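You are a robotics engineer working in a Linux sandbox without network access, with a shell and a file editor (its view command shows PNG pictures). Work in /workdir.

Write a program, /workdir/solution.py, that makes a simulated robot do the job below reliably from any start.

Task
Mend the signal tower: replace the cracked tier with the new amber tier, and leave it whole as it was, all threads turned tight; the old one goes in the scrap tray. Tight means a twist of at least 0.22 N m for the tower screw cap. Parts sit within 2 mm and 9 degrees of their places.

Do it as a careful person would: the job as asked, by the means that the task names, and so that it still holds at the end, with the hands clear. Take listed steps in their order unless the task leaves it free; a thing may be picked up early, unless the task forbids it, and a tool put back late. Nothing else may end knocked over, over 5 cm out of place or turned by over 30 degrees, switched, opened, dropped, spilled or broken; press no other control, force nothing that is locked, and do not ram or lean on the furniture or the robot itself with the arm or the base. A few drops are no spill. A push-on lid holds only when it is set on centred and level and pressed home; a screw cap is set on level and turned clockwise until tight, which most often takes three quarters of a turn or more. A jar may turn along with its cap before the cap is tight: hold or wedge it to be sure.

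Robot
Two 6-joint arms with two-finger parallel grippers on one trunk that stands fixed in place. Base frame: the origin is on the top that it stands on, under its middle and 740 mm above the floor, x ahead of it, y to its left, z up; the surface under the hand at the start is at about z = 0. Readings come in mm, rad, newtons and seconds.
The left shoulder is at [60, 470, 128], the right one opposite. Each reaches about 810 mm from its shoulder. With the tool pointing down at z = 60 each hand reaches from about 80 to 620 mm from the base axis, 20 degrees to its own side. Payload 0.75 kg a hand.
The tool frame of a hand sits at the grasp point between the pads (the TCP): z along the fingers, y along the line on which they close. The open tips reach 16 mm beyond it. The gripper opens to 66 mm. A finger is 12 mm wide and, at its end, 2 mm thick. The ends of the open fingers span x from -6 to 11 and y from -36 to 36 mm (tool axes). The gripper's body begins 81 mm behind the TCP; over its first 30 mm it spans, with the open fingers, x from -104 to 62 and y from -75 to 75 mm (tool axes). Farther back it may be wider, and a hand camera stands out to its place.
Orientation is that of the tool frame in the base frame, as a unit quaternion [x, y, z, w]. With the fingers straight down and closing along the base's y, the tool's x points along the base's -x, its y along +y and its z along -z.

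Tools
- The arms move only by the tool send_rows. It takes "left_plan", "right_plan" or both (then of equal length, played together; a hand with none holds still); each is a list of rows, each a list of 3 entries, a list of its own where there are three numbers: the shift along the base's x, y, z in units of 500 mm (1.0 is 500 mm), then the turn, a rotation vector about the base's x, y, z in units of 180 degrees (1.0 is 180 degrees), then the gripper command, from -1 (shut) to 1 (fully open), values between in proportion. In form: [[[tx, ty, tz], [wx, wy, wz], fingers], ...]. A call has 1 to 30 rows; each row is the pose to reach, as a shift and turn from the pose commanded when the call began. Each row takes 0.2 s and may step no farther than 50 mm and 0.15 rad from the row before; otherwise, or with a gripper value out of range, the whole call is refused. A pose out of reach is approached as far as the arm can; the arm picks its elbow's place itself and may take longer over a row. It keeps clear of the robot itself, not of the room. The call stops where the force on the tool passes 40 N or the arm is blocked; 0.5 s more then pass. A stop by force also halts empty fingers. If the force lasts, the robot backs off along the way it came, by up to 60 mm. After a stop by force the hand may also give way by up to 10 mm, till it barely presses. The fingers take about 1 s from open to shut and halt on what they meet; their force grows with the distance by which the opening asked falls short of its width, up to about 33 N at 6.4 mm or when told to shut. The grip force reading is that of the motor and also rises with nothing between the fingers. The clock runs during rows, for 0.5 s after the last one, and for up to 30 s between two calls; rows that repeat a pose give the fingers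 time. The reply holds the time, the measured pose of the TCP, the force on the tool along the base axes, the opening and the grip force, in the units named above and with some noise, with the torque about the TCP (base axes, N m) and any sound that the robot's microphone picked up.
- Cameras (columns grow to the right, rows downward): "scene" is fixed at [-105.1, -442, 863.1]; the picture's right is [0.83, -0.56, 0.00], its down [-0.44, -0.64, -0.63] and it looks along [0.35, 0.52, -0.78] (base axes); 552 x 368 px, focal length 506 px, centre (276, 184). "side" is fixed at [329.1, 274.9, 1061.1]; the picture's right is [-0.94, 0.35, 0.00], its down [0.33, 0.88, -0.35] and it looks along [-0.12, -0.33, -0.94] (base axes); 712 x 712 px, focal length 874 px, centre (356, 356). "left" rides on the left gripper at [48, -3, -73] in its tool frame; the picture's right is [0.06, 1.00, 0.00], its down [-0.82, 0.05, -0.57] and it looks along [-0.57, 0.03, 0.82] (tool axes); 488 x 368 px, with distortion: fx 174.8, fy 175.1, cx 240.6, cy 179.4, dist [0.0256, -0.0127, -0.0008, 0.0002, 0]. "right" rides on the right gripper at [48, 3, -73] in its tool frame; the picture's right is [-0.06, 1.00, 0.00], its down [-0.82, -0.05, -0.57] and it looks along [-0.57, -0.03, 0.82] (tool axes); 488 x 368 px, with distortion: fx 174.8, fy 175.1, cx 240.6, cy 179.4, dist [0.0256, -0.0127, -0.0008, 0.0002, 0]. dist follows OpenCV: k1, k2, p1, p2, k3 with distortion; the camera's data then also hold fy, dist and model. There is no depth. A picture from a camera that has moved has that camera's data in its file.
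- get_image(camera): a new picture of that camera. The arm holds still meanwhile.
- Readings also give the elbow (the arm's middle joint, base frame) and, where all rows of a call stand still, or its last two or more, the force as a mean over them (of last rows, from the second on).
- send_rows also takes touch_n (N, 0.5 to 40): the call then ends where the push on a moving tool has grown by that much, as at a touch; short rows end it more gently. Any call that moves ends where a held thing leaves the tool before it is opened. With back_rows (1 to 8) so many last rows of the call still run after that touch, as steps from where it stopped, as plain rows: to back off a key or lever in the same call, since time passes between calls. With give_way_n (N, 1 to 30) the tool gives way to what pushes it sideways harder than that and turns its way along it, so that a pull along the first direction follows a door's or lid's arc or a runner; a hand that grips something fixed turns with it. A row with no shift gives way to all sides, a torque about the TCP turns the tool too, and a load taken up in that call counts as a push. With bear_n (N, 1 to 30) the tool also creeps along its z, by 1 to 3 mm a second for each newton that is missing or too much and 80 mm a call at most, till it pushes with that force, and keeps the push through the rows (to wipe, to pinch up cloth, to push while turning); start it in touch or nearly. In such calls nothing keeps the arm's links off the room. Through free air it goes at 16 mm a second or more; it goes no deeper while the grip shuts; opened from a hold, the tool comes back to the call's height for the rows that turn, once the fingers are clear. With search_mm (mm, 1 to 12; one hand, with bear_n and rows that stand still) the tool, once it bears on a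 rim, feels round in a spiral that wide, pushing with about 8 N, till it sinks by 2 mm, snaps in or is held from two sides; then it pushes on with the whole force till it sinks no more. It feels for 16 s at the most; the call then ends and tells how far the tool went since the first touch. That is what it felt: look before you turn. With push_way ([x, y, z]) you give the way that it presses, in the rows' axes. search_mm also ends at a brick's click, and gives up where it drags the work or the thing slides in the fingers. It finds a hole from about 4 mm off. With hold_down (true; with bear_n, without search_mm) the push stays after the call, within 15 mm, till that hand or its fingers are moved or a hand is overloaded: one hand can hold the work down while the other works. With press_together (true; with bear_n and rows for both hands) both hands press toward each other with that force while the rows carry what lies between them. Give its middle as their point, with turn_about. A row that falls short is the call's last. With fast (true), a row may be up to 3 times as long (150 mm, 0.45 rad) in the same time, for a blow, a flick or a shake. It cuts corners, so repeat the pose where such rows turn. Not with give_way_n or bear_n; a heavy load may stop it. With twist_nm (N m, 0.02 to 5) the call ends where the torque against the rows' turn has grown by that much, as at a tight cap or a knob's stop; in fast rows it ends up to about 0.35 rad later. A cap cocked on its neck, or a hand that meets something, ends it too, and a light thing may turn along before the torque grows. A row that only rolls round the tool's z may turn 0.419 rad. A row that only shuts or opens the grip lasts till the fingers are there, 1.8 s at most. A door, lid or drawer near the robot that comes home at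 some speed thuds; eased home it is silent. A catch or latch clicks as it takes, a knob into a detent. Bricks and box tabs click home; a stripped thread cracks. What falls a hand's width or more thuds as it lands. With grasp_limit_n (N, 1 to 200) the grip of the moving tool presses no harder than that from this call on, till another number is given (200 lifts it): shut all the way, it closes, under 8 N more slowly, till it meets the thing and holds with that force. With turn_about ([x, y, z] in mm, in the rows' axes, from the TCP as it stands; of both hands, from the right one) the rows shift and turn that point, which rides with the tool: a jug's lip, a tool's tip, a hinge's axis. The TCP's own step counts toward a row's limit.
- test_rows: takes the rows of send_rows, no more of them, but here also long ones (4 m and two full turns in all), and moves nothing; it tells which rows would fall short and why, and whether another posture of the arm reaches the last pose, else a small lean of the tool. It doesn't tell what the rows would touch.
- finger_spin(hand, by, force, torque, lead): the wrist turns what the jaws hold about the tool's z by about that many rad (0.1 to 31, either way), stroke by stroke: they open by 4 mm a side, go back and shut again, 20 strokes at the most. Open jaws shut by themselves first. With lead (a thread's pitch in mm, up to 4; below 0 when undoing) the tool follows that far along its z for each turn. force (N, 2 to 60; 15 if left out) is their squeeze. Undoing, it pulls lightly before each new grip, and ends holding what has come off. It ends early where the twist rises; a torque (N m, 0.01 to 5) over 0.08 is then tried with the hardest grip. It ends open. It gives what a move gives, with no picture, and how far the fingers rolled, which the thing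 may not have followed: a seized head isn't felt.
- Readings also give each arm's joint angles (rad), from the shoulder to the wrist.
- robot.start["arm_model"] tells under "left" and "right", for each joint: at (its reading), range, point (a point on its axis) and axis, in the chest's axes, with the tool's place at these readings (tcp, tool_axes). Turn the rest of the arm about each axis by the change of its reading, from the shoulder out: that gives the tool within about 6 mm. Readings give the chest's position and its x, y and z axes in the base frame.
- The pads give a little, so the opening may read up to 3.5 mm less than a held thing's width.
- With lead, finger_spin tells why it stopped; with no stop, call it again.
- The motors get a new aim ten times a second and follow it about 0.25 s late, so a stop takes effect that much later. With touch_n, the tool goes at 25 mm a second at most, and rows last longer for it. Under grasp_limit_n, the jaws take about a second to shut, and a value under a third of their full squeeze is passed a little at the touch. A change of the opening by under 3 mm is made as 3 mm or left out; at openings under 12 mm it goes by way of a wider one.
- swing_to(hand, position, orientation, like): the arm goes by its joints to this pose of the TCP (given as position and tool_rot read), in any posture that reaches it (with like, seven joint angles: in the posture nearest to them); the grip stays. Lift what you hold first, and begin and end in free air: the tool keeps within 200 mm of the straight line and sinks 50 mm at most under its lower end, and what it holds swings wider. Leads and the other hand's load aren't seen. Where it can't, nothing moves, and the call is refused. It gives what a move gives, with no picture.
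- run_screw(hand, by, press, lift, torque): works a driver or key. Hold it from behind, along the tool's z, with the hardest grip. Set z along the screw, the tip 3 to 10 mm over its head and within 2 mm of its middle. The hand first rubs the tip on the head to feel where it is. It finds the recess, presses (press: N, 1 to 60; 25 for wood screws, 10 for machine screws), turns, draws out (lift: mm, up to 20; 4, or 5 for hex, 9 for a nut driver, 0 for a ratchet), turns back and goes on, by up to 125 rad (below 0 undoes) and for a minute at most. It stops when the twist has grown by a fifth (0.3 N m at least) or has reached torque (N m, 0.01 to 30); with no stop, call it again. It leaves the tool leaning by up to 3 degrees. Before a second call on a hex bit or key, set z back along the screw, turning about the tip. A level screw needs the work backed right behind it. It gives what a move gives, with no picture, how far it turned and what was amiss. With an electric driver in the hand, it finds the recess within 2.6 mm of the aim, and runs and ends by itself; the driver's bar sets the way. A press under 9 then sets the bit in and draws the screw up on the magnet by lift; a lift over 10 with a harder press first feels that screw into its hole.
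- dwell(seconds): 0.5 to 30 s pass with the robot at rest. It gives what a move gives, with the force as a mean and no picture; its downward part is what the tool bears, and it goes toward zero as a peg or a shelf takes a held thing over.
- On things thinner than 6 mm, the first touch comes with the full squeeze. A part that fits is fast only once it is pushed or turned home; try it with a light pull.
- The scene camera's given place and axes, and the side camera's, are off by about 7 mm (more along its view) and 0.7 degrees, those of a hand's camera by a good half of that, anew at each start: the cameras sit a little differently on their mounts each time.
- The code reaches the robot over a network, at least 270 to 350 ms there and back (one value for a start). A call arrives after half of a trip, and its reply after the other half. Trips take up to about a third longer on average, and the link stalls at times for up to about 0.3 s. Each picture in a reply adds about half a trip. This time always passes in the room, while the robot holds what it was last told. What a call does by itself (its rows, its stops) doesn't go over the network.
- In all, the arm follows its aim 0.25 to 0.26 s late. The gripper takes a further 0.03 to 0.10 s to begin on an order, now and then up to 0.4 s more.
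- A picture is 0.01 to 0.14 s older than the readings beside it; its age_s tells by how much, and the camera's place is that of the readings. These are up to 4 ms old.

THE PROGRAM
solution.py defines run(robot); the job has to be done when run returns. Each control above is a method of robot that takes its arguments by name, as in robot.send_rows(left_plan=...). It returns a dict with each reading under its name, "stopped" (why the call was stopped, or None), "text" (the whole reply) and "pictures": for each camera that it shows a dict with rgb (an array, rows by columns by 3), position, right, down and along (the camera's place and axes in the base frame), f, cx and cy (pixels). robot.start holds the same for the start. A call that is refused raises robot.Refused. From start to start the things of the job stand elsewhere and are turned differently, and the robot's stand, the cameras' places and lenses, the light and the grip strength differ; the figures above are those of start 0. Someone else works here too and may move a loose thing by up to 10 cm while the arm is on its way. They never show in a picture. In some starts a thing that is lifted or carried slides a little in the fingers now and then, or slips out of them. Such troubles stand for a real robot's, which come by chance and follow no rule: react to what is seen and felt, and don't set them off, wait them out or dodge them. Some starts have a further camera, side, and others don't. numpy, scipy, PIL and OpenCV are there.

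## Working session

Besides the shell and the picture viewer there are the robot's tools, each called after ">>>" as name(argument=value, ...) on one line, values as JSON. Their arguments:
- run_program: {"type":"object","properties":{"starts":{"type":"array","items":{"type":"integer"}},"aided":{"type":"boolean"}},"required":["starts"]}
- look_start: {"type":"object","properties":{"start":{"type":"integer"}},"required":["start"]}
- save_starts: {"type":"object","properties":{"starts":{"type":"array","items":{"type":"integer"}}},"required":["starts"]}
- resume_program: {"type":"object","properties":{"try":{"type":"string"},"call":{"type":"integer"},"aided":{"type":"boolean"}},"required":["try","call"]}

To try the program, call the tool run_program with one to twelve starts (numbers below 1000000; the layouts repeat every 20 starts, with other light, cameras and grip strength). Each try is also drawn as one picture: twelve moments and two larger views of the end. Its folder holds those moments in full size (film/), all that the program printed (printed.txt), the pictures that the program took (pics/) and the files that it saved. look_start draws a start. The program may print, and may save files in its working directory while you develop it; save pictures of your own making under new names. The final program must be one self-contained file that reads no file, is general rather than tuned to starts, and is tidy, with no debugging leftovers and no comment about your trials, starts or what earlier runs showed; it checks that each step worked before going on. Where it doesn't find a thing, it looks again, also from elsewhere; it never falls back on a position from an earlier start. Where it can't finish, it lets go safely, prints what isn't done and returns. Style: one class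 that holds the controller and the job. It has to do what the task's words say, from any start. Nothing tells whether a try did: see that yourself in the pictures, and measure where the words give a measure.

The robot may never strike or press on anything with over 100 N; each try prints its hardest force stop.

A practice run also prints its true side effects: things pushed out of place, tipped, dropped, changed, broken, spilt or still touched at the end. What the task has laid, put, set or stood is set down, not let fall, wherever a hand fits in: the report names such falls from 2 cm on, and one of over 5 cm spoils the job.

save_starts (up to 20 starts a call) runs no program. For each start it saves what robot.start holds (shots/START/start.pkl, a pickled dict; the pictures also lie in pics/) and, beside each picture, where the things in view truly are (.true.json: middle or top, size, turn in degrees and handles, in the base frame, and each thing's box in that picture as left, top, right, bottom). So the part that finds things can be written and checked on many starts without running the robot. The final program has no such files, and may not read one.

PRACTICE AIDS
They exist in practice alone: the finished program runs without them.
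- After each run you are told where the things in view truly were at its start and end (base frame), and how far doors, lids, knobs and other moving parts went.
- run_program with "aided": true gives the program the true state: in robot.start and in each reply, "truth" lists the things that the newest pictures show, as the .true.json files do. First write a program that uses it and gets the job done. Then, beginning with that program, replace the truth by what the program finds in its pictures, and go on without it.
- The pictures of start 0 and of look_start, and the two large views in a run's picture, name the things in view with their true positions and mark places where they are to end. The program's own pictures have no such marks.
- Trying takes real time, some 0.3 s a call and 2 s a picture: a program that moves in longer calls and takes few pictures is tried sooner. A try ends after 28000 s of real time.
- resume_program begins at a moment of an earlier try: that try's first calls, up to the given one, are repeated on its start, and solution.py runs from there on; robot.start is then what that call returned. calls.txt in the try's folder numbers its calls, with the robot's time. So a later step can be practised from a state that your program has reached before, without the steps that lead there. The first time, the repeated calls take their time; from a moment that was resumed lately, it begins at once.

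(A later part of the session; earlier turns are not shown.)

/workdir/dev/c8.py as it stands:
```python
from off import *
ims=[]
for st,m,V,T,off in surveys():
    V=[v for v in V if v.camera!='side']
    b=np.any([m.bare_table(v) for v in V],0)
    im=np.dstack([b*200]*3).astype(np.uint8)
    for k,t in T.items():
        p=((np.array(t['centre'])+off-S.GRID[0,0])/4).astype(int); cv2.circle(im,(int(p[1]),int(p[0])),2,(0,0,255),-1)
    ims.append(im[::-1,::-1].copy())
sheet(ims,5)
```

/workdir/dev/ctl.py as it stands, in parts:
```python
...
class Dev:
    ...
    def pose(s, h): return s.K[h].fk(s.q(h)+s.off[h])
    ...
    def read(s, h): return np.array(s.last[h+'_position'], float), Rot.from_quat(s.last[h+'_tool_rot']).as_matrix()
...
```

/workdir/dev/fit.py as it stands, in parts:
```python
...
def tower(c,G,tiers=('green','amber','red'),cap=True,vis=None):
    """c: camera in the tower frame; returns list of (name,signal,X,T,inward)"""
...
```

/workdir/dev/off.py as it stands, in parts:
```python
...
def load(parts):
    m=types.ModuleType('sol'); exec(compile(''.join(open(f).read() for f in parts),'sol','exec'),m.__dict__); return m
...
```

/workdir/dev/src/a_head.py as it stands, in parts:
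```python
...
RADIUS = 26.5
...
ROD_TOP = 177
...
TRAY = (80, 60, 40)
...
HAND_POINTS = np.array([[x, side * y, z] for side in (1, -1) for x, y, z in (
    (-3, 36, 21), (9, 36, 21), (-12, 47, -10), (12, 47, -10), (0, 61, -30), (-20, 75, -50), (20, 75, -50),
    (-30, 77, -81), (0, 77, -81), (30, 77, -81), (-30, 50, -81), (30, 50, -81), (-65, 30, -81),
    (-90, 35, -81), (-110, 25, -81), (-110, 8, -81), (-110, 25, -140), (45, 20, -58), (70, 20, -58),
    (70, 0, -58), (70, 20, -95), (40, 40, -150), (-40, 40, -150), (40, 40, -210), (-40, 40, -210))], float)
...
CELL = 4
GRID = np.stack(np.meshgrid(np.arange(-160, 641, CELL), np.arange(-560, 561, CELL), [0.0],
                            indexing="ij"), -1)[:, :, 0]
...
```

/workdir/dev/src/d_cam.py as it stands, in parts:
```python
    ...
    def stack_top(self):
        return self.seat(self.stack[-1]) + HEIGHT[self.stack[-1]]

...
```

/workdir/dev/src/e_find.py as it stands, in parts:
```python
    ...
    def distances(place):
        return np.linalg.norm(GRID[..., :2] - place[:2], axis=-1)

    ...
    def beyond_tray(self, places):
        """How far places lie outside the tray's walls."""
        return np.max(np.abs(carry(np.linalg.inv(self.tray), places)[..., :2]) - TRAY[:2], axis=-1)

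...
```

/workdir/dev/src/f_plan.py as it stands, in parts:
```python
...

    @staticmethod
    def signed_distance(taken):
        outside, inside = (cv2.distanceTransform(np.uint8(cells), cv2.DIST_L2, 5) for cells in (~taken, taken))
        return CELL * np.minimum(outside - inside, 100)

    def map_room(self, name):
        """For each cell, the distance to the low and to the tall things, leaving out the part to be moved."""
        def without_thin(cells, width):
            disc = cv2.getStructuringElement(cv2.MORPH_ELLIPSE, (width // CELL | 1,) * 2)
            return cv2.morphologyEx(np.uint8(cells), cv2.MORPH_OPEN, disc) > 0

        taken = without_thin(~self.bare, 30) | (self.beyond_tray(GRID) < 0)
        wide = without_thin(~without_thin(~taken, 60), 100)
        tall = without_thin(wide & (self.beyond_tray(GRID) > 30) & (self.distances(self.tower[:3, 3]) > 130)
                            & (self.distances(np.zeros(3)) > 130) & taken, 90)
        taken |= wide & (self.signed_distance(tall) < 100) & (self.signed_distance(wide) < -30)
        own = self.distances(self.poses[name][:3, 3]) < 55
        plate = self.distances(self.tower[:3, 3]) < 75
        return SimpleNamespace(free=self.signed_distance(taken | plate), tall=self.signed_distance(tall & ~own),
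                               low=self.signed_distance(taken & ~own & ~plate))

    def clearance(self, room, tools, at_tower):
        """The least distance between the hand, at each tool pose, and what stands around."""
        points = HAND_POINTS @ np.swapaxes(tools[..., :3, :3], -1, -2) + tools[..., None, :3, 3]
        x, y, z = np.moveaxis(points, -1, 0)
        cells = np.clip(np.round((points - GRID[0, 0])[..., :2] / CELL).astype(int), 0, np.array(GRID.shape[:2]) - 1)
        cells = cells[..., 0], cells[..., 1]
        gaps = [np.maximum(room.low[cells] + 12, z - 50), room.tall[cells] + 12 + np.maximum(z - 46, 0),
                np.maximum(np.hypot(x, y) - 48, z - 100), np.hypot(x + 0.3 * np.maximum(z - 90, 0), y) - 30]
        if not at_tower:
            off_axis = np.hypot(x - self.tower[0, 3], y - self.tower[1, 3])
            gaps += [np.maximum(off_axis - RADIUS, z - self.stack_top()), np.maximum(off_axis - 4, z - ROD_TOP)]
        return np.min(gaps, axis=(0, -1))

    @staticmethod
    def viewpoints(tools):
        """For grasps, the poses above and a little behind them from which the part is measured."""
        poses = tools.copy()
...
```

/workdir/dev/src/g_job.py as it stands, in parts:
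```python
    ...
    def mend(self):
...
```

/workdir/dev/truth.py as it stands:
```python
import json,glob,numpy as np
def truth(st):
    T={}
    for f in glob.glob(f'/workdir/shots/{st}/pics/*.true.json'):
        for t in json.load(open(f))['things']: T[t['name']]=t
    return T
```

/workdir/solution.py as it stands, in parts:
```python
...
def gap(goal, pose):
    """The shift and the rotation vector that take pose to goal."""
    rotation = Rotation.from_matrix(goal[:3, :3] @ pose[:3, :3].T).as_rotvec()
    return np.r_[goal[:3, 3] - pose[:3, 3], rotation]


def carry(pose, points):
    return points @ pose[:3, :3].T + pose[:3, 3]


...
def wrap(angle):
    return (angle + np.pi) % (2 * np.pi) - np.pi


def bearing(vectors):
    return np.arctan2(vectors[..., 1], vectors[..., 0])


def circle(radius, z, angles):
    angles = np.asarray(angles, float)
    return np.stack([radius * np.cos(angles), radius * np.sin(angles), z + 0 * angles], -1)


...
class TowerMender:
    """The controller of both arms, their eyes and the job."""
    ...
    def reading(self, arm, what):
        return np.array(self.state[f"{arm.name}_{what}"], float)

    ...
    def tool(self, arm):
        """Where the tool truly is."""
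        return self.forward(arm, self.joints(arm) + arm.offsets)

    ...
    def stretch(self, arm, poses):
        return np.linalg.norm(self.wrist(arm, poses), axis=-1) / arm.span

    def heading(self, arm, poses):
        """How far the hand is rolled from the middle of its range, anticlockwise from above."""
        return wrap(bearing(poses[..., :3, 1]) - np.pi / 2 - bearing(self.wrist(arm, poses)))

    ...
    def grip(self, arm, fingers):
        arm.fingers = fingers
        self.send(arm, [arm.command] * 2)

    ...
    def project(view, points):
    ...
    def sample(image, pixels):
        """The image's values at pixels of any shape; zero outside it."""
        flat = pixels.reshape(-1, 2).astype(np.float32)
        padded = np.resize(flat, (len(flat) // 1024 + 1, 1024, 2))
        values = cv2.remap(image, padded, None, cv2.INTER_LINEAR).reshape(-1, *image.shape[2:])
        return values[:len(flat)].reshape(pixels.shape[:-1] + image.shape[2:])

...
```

```bash
cd /workdir; sed -i "s/for k,t in T.items():/for k,t in [(k,t) for k,t in T.items() if 'centre' in t]:/" dev/c8.py; python3 dev/c8.py; python3 -c "
import sys; sys.path.insert(0,'dev')
from truth import truth
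for k,t in truth(0).items(): print({a:b for a,b in t.items() if a!='box'})"
```

```text
{'name': 'green tier', 'centre': [220.0, -50.0, 65.0], 'size': [54.0, 54.0, 46.0], 'yaw': -90.0, 'tilt': 0, 'foot_top_z': [42.0, 88.0]}
{'name': 'amber tier', 'centre': [101.0, -24.0, 23.0], 'size': [54.0, 54.0, 46.0], 'yaw': 144.0, 'tilt': 0, 'foot_top_z': [0.0, 46.0]}
{'name': 'red tier', 'centre': [220.0, -50.0, 145.0], 'size': [54.0, 54.0, 46.0], 'yaw': -90.0, 'tilt': 0, 'foot_top_z': [122.0, 168.0]}
{'name': 'tower screw cap', 'centre': [220.0, -50.0, 177.0], 'size': [54.0, 54.0, 18.0], 'yaw': -90.0, 'tilt': 0, 'foot_top_z': [168.0, 186.0]}
{'name': 'cracked tier', 'centre': [220.0, -50.0, 105.0], 'size': [54.0, 54.0, 46.0], 'yaw': -90.0, 'tilt': 0, 'foot_top_z': [82.0, 128.0]}
{'name': 'scrap', 'top': [270.0, 190.0, 4.0], 'size': [154.0, 114.0], 'yaw': -87.0}
{'name': 'scrap tray', 'centre': [270.0, 190.0, 20.0], 'size': [160.0, 120.0, 40.0], 'yaw': -87.0, 'tilt': 0, 'foot_top_z': [0.0, 40.0]}
{'name': 'purple tier', 'centre': [330.0, -275.0, 23.0], 'size': [54.0, 54.0, 46.0], 'yaw': -20.0, 'tilt': 0, 'foot_top_z': [0.0, 46.0]}
{'name': 'signal tower leaflet', 'centre': [551.0, 72.0, 133.0], 'size': [420.0, 193.0, 265.0], 'yaw': -74.0, 'tilt': 0, 'foot_top_z': [0.0, 265.0]}
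{'name': 'blue tier', 'centre': [260.0, -350.0, 23.0], 'size': [54.0, 54.0, 46.0], 'yaw': -120.0, 'tilt': 0, 'foot_top_z': [0.0, 46.0]}
```

View /workdir/dev/a.png

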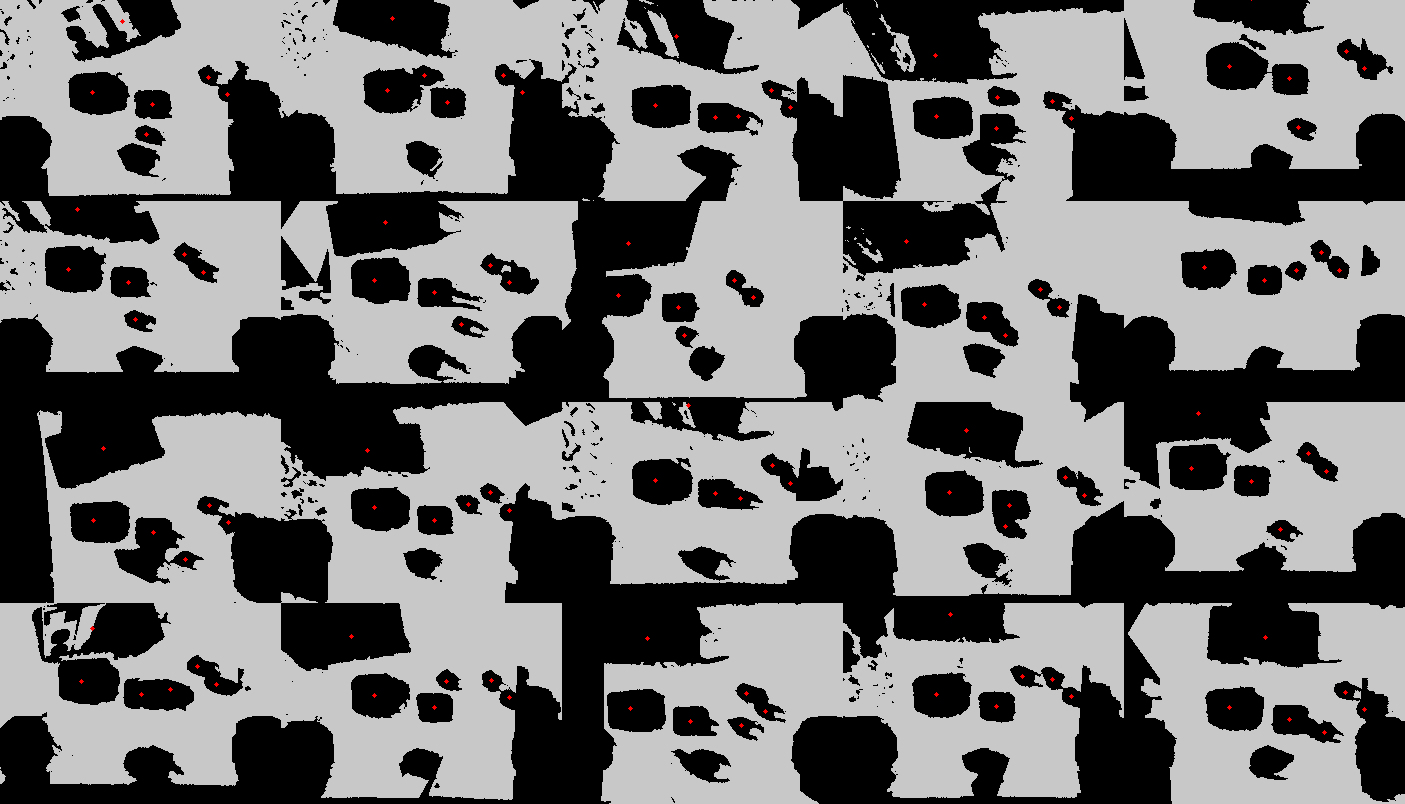

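```bash
cd /workdir; python3 - <<'E'
import json,numpy as np
c=json.load(open('start0/pics/000_scene.json')); 
def bp(u,v,z):
    d=np.array(c['along'])+np.array(c['right'])*(u-c['cx'])/c['f']+np.array(c['down'])*(v-c['cy'])/c['f']; p=np.array(c['position']); return p+d*(z-p[2])/d[2]
a=np.radians(-74); ax=np.array([np.cos(a),np.sin(a),0]); n=np.array([-np.sin(a),np.cos(a),0])
print(c.keys())
for u,v,z in ((331,4,265),(537,80,265),(478,225,0)):
    p=bp(u,v,z)-[551,72,0]; print((p@ax).round(),(p@n).round(),z)
E
```

```text
dict_keys(['position', 'right', 'down', 'along', 'f', 'cx', 'cy', 'age_s'])
-227.0 56.0 265
211.0 94.0 265
253.0 -51.0 0
```

```bash
cd /workdir; python3 - <<'E'
p='dev/src/f_plan.py'; s=open(p).read()
a=s.index('    def map_room'); b=s.index('    @staticmethod\n    def viewpoints')
s=s[:a]+'''    def map_room(self, name):
        """For each cell, the distance to the low things, to the tall ones and to anything at all.

        Wide patches that are not bare, such as the leaning leaflet, count as tall.
        """
        def wider_than(width, cells):
            disc = cv2.getStructuringElement(cv2.MORPH_ELLIPSE, (width // CELL | 1,) * 2)
            return cv2.morphologyEx(np.uint8(cells), cv2.MORPH_OPEN, disc) > 0

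        labels = cv2.connectedComponents(np.uint8(~wider_than(20, ~self.bare)), connectivity=4)[1]
        taken = labels != 1 + np.argmax(np.bincount(labels.ravel(), minlength=2)[1:])
        known = ((self.beyond_tray(GRID) < 25) | (self.distances(self.tower[:3, 3]) < 80)
                 | (self.distances(self.poses[name][:3, 3]) < 55) | (self.distances(np.zeros(3)) < 70))
        low = wider_than(28, taken & ~known)
        return SimpleNamespace(low=self.signed_distance(low), tall=self.signed_distance(wider_than(100, low)),
                               free=self.signed_distance(taken | known))

    def clearance(self, room, tools, at_tower):
        """The least distance between the hand, at each tool pose, and what stands around."""
        points = HAND_POINTS @ np.swapaxes(tools[..., :3, :3], -1, -2) + tools[..., None, :3, 3]
        x, y, z = np.moveaxis(points, -1, 0)
        cells = np.clip(np.round((points - GRID[0, 0])[..., :2] / CELL).astype(int), 0, np.array(GRID.shape[:2]) - 1)
        cells = cells[..., 0], cells[..., 1]
        gaps = [np.maximum(room.low[cells] + 12, z - 50), room.tall[cells] + 12 + 0.6 * z,
                np.maximum(np.abs(self.beyond_tray(points)), z - TRAY[2]),
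                np.maximum(np.hypot(x, y) - 48, z - 100), np.hypot(x + 0.3 * np.maximum(z - 90, 0), y) - 30]
        if not at_tower:
            off_axis = np.hypot(x - self.tower[0, 3], y - self.tower[1, 3])
            gaps += [np.maximum(off_axis - RADIUS, z - self.stack_top()), np.maximum(off_axis - 4, z - ROD_TOP)]
        return np.min(gaps, axis=(0, -1))

'''+s[b:]
open(p,'w').write(s)
E
timeout 570 python3 dev/c4.py 1
```

```text
100 y0  tray [-3. -1.] 96 rod [1, 1, 1] table  | cap r h-54>-55 l0 [160, -200] | red r h-54>-34 l0 [380, -100] | cra l h-3>49 l12 | amb r h130>-98 l12 | red r h-34>-54 l0 | cap r h-55>-54 l0 9s
101 y0  tray [-2. -6.] 96 rod [1, 1, 1] table  | cap r h-50>-45 l0 [180, -260] | red r h-50>-27 l0 [360, -200] | cra l h-2>74 l24 | amb r h46>131 l0 | red r h-27>-50 l0 | cap r h-45>-50 l0 9s
102 y0  tray [-3. -2.] 96 rod [1, 1, 1] table  | cap r h-45>-49 l0 [100, -260] | red r h-60>-40 l0 [280, -160] | cra l h3>58 l12 | amb r h70>-58 l12 | red r h-40>-60 l0 | cap r h-49>-60 l0 8s
103 y0  tray [-3. -6.] 96 rod [1, 1, 1] table  | cap r h-51>-50 l0 [100, -240] | red r h-51>-14 l0 [340, -200] | cra l h8>66 l12 | amb r h11>59 l0 | red r h-14>-51 l0 | cap r h-50>-51 l0 9s
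104 y0  tray [5. 0.] 96 rod [1, 1, 1] table  | cap r h-54>-44 l0 [280, -260] | red r h-39>-58 l0 [200, 0] | cra l h6>47 l36 | amb r h-77>77 l0 | red r h-58>-39 l0 | cap r h-44>-54 l0 8s
105 y0  tray [ 7. -4.] 96 rod [1, 1, 1] table  | cap l h-47>-36 l0 [180, 160] | red l h58>58 l0 [180, 280] | cra l h58>21 l0 | amb l h-59>35 l0 | red l h58>58 l0 | cap l h-36>58 l0 9s
106 y0  tray [ 1. -6.] 96 rod [1, 1, 1] table  | cap r h-48>-27 l0 [420, -140] | red r h-33>-49 l0 [160, 60] | cra l h-9>64 l24 | amb r h-59>-51 l0 | red r h-49>-33 l0 | cap r h-42>-48 l0 8s
107 y0  tray [1. 1.] 96 rod [1, 1, 1] table  | cap l h-38>-24 l0 [100, 220] | red l h-38>-26 l0 [160, -60] | cra l h-38>23 l0 | amb l h69>-95 l0 | red l h-26>-38 l0 | cap l h-54>-38 l0 9s
108 y0  tray [-1. -3.] 96 rod [1, 1, 1] table  | cap r h-46>-27 l0 [340, -40] | red r h-1>7 l0 [180, -180] | cra l h-59>45 l0 | amb r h-84>103 l0 | red r h-38>-46 l0 | cap r h-57>-46 l0 8s
109 y0  tray [ 6. -1.] 96 rod [1, 1, 1] table  | cap l h-30>-12 l0 [160, 0] | red l h0>-17 l12 [480, 60] | cra l h0>29 l12 | amb r h149>-31 l12 | red l h-17>0 l12 | cap l h-57>-45 l0 8s
110 y0  tray [-2. -6.] 96 rod [1, 1, 1] table  | cap r h-52>-29 l0 [280, -100] | red r h-52>-34 l0 [300, 20] | cra l h9>68 l12 | amb r h-54>-51 l0 | red r h-34>-52 l0 | cap r h-59>-52 l0 8s
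111 y0  tray [-0. -6.] 96 rod [1, 1, 1] table  | cap r h-45>-52 l0 [100, -200] | red r h-45>-23 l0 [340, -100] | cra l h3>58 l12 | amb r h-74>77 l0 | red r h-23>-45 l0 | cap r h-52>-45 l0 8s
112 y0  tray [-0. -5.] 96 rod [1, 1, 1] table  | cap r h-17>-36 l0 [120, -100] | red r h-32>-49 l0 [160, 60] | cra l h-9>64 l24 | amb r h-32>57 l12 | red r h-49>-32 l0 | cap r h-36>-47 l0 8s
113 y0  tray [7. 8.] 96 rod [1, 1, 1] table  | cap r h-50>-35 l0 [220, -280] | red r h-35>-49 l0 [100, -260] | cra l h-2>72 l24 | amb r h-141>3 l12 | red r h-49>-35 l0 | cap r h-50>-50 l0 8s
114 y6  tray [ 7. -4.] 96 rod [1, 1, 1] table  | cap l h-48>-39 l0 [200, 160] | red l h-19>13 l12 [240, -80] | cra l h-19>23 l12 | amb l h22>31 l0 | red l h-3>-35 l12 | cap l h-39>57 l0 7s
115 y0  tray [ 2. -2.] 96 rod [1, 1, 1] table  | cap r h-35>-52 l0 [140, 80] | red r h-5>-19 l12 [140, -140] | cra l h-11>36 l12 | amb r h142>9 l12 | red r h-19>-5 l12 | cap r h-52>-50 l0 8s
116 y0  tray [ 6. -5.] 90 rod [1, 1, 1] table  | cap r h-54>-46 l0 [200, -220] | red r h6>-8 l0 [100, -160] | cra l h-3>42 l12 | amb r h-39>-75 l0 | red r h-8>6 l0 | cap r h-46>-54 l0 8s
117 y0  tray [-5. -3.] 96 rod [1, 1, 1] table  | cap l h45>31 l0 [320, 0] | red l h0>-20 lnan [320, 100] | cra l h-60>40 l0 | amb r h68>5 l12 | red l h-20>0 lnan | cap l h31>-60 l0 9s
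118 y0  tray [-2. -1.] 96 rod [1, 1, 1] table  | cap r h-53>-42 l0 [220, -220] | red r h7>-8 l0 [100, -160] | cra l h-3>49 l12 | amb r h-77>87 l0 | red r h-8>7 l0 | cap r h-57>-53 l0 8s
119 y0  tray [ 5. -2.] 96 rod [1, 1, 1] table  | cap r h-28>-3 l0 [300, -200] | red r h17>31 l0 [320, -40] | cra l h4>81 l24 | amb r h-89>86 l0 | red r h31>17 l0 | cap r h-3>-58 l0 8s/workdir/dev/c4.py:23: RuntimeWarning: invalid value encountered in arccos
  txt+=f" | {name[:3]} {p.arm.name[0]} h{np.degrees(m.heading(p.arm,t)):.0f}>{np.degrees(m.heading(p.arm,g)):.0f} l{np.degrees(np.arccos(-t[2,2])):.0f}"+(f" {p.goal[:2,3].astype(int).tolist()}" if p.target=='table' else '')
```

```bash
cd /workdir; cat > dev/harness.py <<'E'


# ---- development harness
import pickle, time as _time, traceback, functools
np.set_printoptions(precision=1, suppress=True, linewidth=220)
_OUT = open('out.txt', 'w'); _D = {'depth': 0, 'n': 0, 'truth': {}, 'fit': 0}; _REC = []
def L(*a): print('  ' * _D['depth'] + ' '.join(str(x) for x in a), file=_OUT, flush=True)
class _Proxy:
    def __init__(s, robot):
        s.r = robot; s.Refused = robot.Refused; s.start = dict(robot.start); s.start['pictures'] = dict(s.start['pictures'])
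        if NOSIDE: s.start['pictures'].pop('side', None)
        for t in robot.start.get('truth') or []: _D['truth'][t['name']] = t
    def __getattr__(s, k):
        f = getattr(s.r, k)
        def call(**kw):
            _D['n'] += 1
            r = f(**kw)
            for t in r.get('truth') or []: _D['truth'][t['name']] = t
            _D['t'] = r.get('time', _D.get('t'))
            _REC.append((k, kw, {a: b for a, b in r.items()}))
            opts = {a: b for a, b in kw.items() if a in ('twist_nm', 'search_mm', 'touch_n', 'bear_n')}
            if r.get('stopped') or opts: L('#', _D['n'], k, opts, 'STOP' if r.get('stopped') else '', r.get('stopped'), '|', ' '.join(l for l in r['text'].split('\n') if not l.startswith(('left_', 'right_', 'chest', 'time')))[:300])
            else:
                extra = [l for l in r['text'].split('\n') if 'sound' in l.lower() or 'heard' in l.lower()]
                if extra: L('#', _D['n'], 'SOUND', extra)
            return r
        return call
_N = {'cap': 'tower screw cap', 'red': 'red tier', 'cracked': 'cracked tier', 'amber': 'amber tier', 'green': 'green tier'}
def _tr(name):
    t = _D['truth'].get(_N[name])
    return '' if t is None else f"TRUE {t['centre'][:2]} z{t['foot_top_z'][0]} key{(t['yaw'] - 90 + 180) % 360 - 180:.0f} tilt{t['tilt']}"
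def _p(P): return f"{P[:3, 3]} yaw{np.degrees(bearing(P[:3, 0])):.1f} tilt{np.degrees(np.arccos(min(1, abs(P[2, 2])))):.1f}"
def _st(m, arm):
    T = m.tool(arm)
    return f"{arm.name[0]} {T[:3, 3]} h{np.degrees(m.heading(arm, T)):.0f} l{np.degrees(np.arccos(min(1, -T[2, 2]))):.1f} s{m.stretch(arm, T):.3f} F{m.reading(arm, 'contact_force')} Tz{m.reading(arm, 'wrist_torque')[2]:.2f} w{m.reading(arm, 'grip_width'):.1f}"
def _wrap(name, after=None, nest=True):
    f = getattr(TowerMender, name)
    def g(m, *a, **kw):
        words = ' '.join(x if isinstance(x, str) else x.name for x in a if isinstance(x, str) or hasattr(x, 'shoulder'))
        if nest: L(f"> {name} {words} #{_D['n']} t{_D.get('t') or 0:.0f}"); _D['depth'] += 1
        try: r = f(m, *a, **kw)
        except Exception as e:
            if nest: L('EXC', repr(e))
            raise
        finally: _D['depth'] -= nest
        if after: L(' ' if nest else '', name, after(m, r, *a, **kw))
        return r
    setattr(TowerMender, name, g)
def _draw(m, v, pose, outline, txt):
    e = outline(carry(np.linalg.inv(pose), v.pose[:3, 3])); u = m.project(v, carry(pose, e[:, :3])); size = 300
    c = (u.min(0) + u.max(0)) / 2; h = max(np.ptp(u, axis=0)) / 2 + 8; k = size / (2 * h)
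    A = np.array([[k, 0, -k * (c[0] - h)], [0, k, -k * (c[1] - h)]])
    im = cv2.warpAffine(np.clip(255 * (v.image[..., ::-1] / 255) ** .75, 0, 255).astype(np.uint8), A, (size, size), flags=cv2.INTER_CUBIC)
    for p, o in zip(u, m.sample(v.open, u)): cv2.circle(im, tuple(((A @ np.r_[p, 1]) * 8).astype(int).tolist()), 8, (255, 255, 0) if o > .99 else (255, 0, 255), -1, cv2.LINE_AA, 3)
    cv2.putText(im, txt, (3, size - 6), 0, .45, (0, 255, 255), 1, cv2.LINE_AA)
    cv2.imwrite(f"fit{_D['fit']:03d}.jpg", im); _D['fit'] += 1
def _reg(m, r, view, outline, guess, *a, **kw):
    _draw(m, view, r.pose, outline, f"{_D['fit']} #{_D['n']} {view.camera} q{r.quality:.2f}")
    d = gap(r.pose, guess)
    return f"f{_D['fit'] - 1} {view.camera} {getattr(outline, '__name__', '')[:5]} q{r.quality:.2f} d{d[:3]} {np.degrees(d[3:])}"
def _miss(m, r, arm, goal, *a, **kw):
    d = gap(goal, m.tool(arm)); return f"#{_D['n']} {_st(m, arm)} miss{d[:3]}{np.degrees(d[3:])}" + (f" left {r:.1f} drag {arm.drag:.1f}" if r is not None else '')
for _n in ('set_up', 'survey', 'bring', 'take', 'stand', 'put_on_table', 'put_in_tray', 'put_on_tower', 'thread_on_rod', 'seat_tier', 'unscrew', 'screw_tight', 'free_hands'): _wrap(_n)
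_wrap('inspect', lambda m, r, arm, name, *a: f"{_p(m.poses[name])} {_tr(name)} tower {m.tower[:2, 3]}")
_wrap('register', _reg, False)
for _n in ('move', 'settle', 'feel'): _wrap(_n, _miss, False)
_wrap('roll', lambda m, r, arm, angle, *a, **kw: f"#{_D['n']} {np.degrees(angle):.0f} {_st(m, arm)}", False)
_wrap('grip', lambda m, r, arm, f: f"#{_D['n']} {f} {_st(m, arm)}", False)
_wrap('locate', lambda m, r, name: f"{name} {r} {_p(m.poses[name])} {_tr(name)}", False)
_wrap('search_table', lambda m, r, name: f"{name} {r[0]} {r[1]:.2f}", False)
_wrap('find_tray', lambda m, r, v: 'None' if r is None else _p(r), False)
_wrap('key_yaw', lambda m, r, *a: 'None' if r is None else f"{np.degrees(wrap(r)):.1f}", False)
_wrap('check_held', lambda m, r, arm, view: f"{view.grip_seen} grip {arm.grip[:3, 3]} -> {_p(m.tool(arm) @ arm.grip)} {_tr(arm.held)}", False)
_wrap('plan', lambda m, r, name, t: f"{name} {r.arm.name} -> {r.target} {_p(r.goal)} from {_p(m.poses[name] @ r.grasp)}", False)
def run(robot):
    t0 = _time.process_time()
    try: TowerMender(_Proxy(robot)).mend()
    except Exception: traceback.print_exc(file=_OUT); print(traceback.format_exc()[-600:])
    print(f"calls {_D['n']} t {_D.get('t')} cpu {_time.process_time() - t0:.0f}")
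    pickle.dump((robot.start, _REC), open('log.pkl', 'wb'))
E
cat > dev/build.sh <<'E'
cd /workdir
cat dev/src/[a-g]_*.py > solution.py
if [ "$1" != final ]; then echo "NOSIDE = ${1:-0}" >> solution.py; cat dev/harness.py >> solution.py; fi
python3 -m py_compile solution.py && wc -l solution.py
E
cat > dev/fits.py <<'E'
import sys,cv2,numpy as np,glob
d=glob.glob(f'/workdir/runs/{sys.argv[1]}*')[0]; ids=[]
for a in sys.argv[2:]:
    ids+=list(range(int(a.split('-')[0]),int(a.split('-')[-1])+1))
ims=[cv2.imread(f'{d}/fit{i:03d}.jpg') for i in ids]; ims=[i for i in ims if i is not None]; cols=min(5,len(ims))
while len(ims)%cols: ims.append(ims[0]*0)
cv2.imwrite('/workdir/dev/a.png',np.vstack([np.hstack(ims[r:r+cols]) for r in range(0,len(ims),cols)]))
E
bash dev/build.sh 1
```

```text
1411 solution.py
```

>>> run_program(starts=[0], aided=true)

```text
start 0: the program ran to its end; ended at 1026 s after 593 calls; force stops 0; side effects: none; picture: runs/021_start0/film.png
truly, at the start (base frame, mm): green tier middle [220.0, -50.0, 65.0], turned -90.0 degrees; amber tier middle [101.0, -24.0, 23.0], turned 144.0 degrees; red tier middle [220.0, -50.0, 145.0], turned -90.0 degrees; tower screw cap middle [220.0, -50.0, 177.0], turned -90.0 degrees; cracked tier middle [220.0, -50.0, 105.0], turned -90.0 degrees; scrap top [270.0, 190.0, 4.0], turned -87.0 degrees; scrap tray middle [270.0, 190.0, 20.0], turned -87.0 degrees; purple tier middle [330.0, -275.0, 23.0], turned -20.0 degrees; signal tower leaflet middle [551.0, 72.0, 133.0], turned -74.0 degrees; blue tier middle [260.0, -350.0, 23.0], turned -120.0 degrees
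truly, at the end (base frame, mm): green tier middle [220.0, -50.0, 65.0], turned -94.0 degrees; amber tier middle [220.0, -50.0, 105.0], turned -100.0 degrees; red tier middle [381.0, -88.0, 23.0], turned -91.0 degrees; tower screw cap middle [153.0, -202.0, 9.0], turned -11.0 degrees; cracked tier middle [277.0, 186.0, 27.0], turned -26.0 degrees; scrap top [270.0, 190.0, 4.0], turned -87.0 degrees; blue tier middle [260.0, -350.0, 23.0], turned -120.0 degrees; purple tier middle [330.0, -275.0, 23.0], turned -20.0 degrees; scrap tray middle [270.0, 190.0, 20.0], turned -87.0 degrees
Trying again: the amber part does not sit home.
Trying again: the amber part does not sit home.
Trying again: the amber part does not sit home.
Trying again: the amber part does not sit home.
Trying again: the amber part does not sit home.
Trying again: the amber part does not sit home.
Trying again: the amber part does not sit home.
Trying again: the amber part does not sit home.
Stopped: the amber part does not sit home. Not done: fit the new amber tier; put the red tier back; screw the cap on tight.
calls 593 t 1026.1 cpu 48
```

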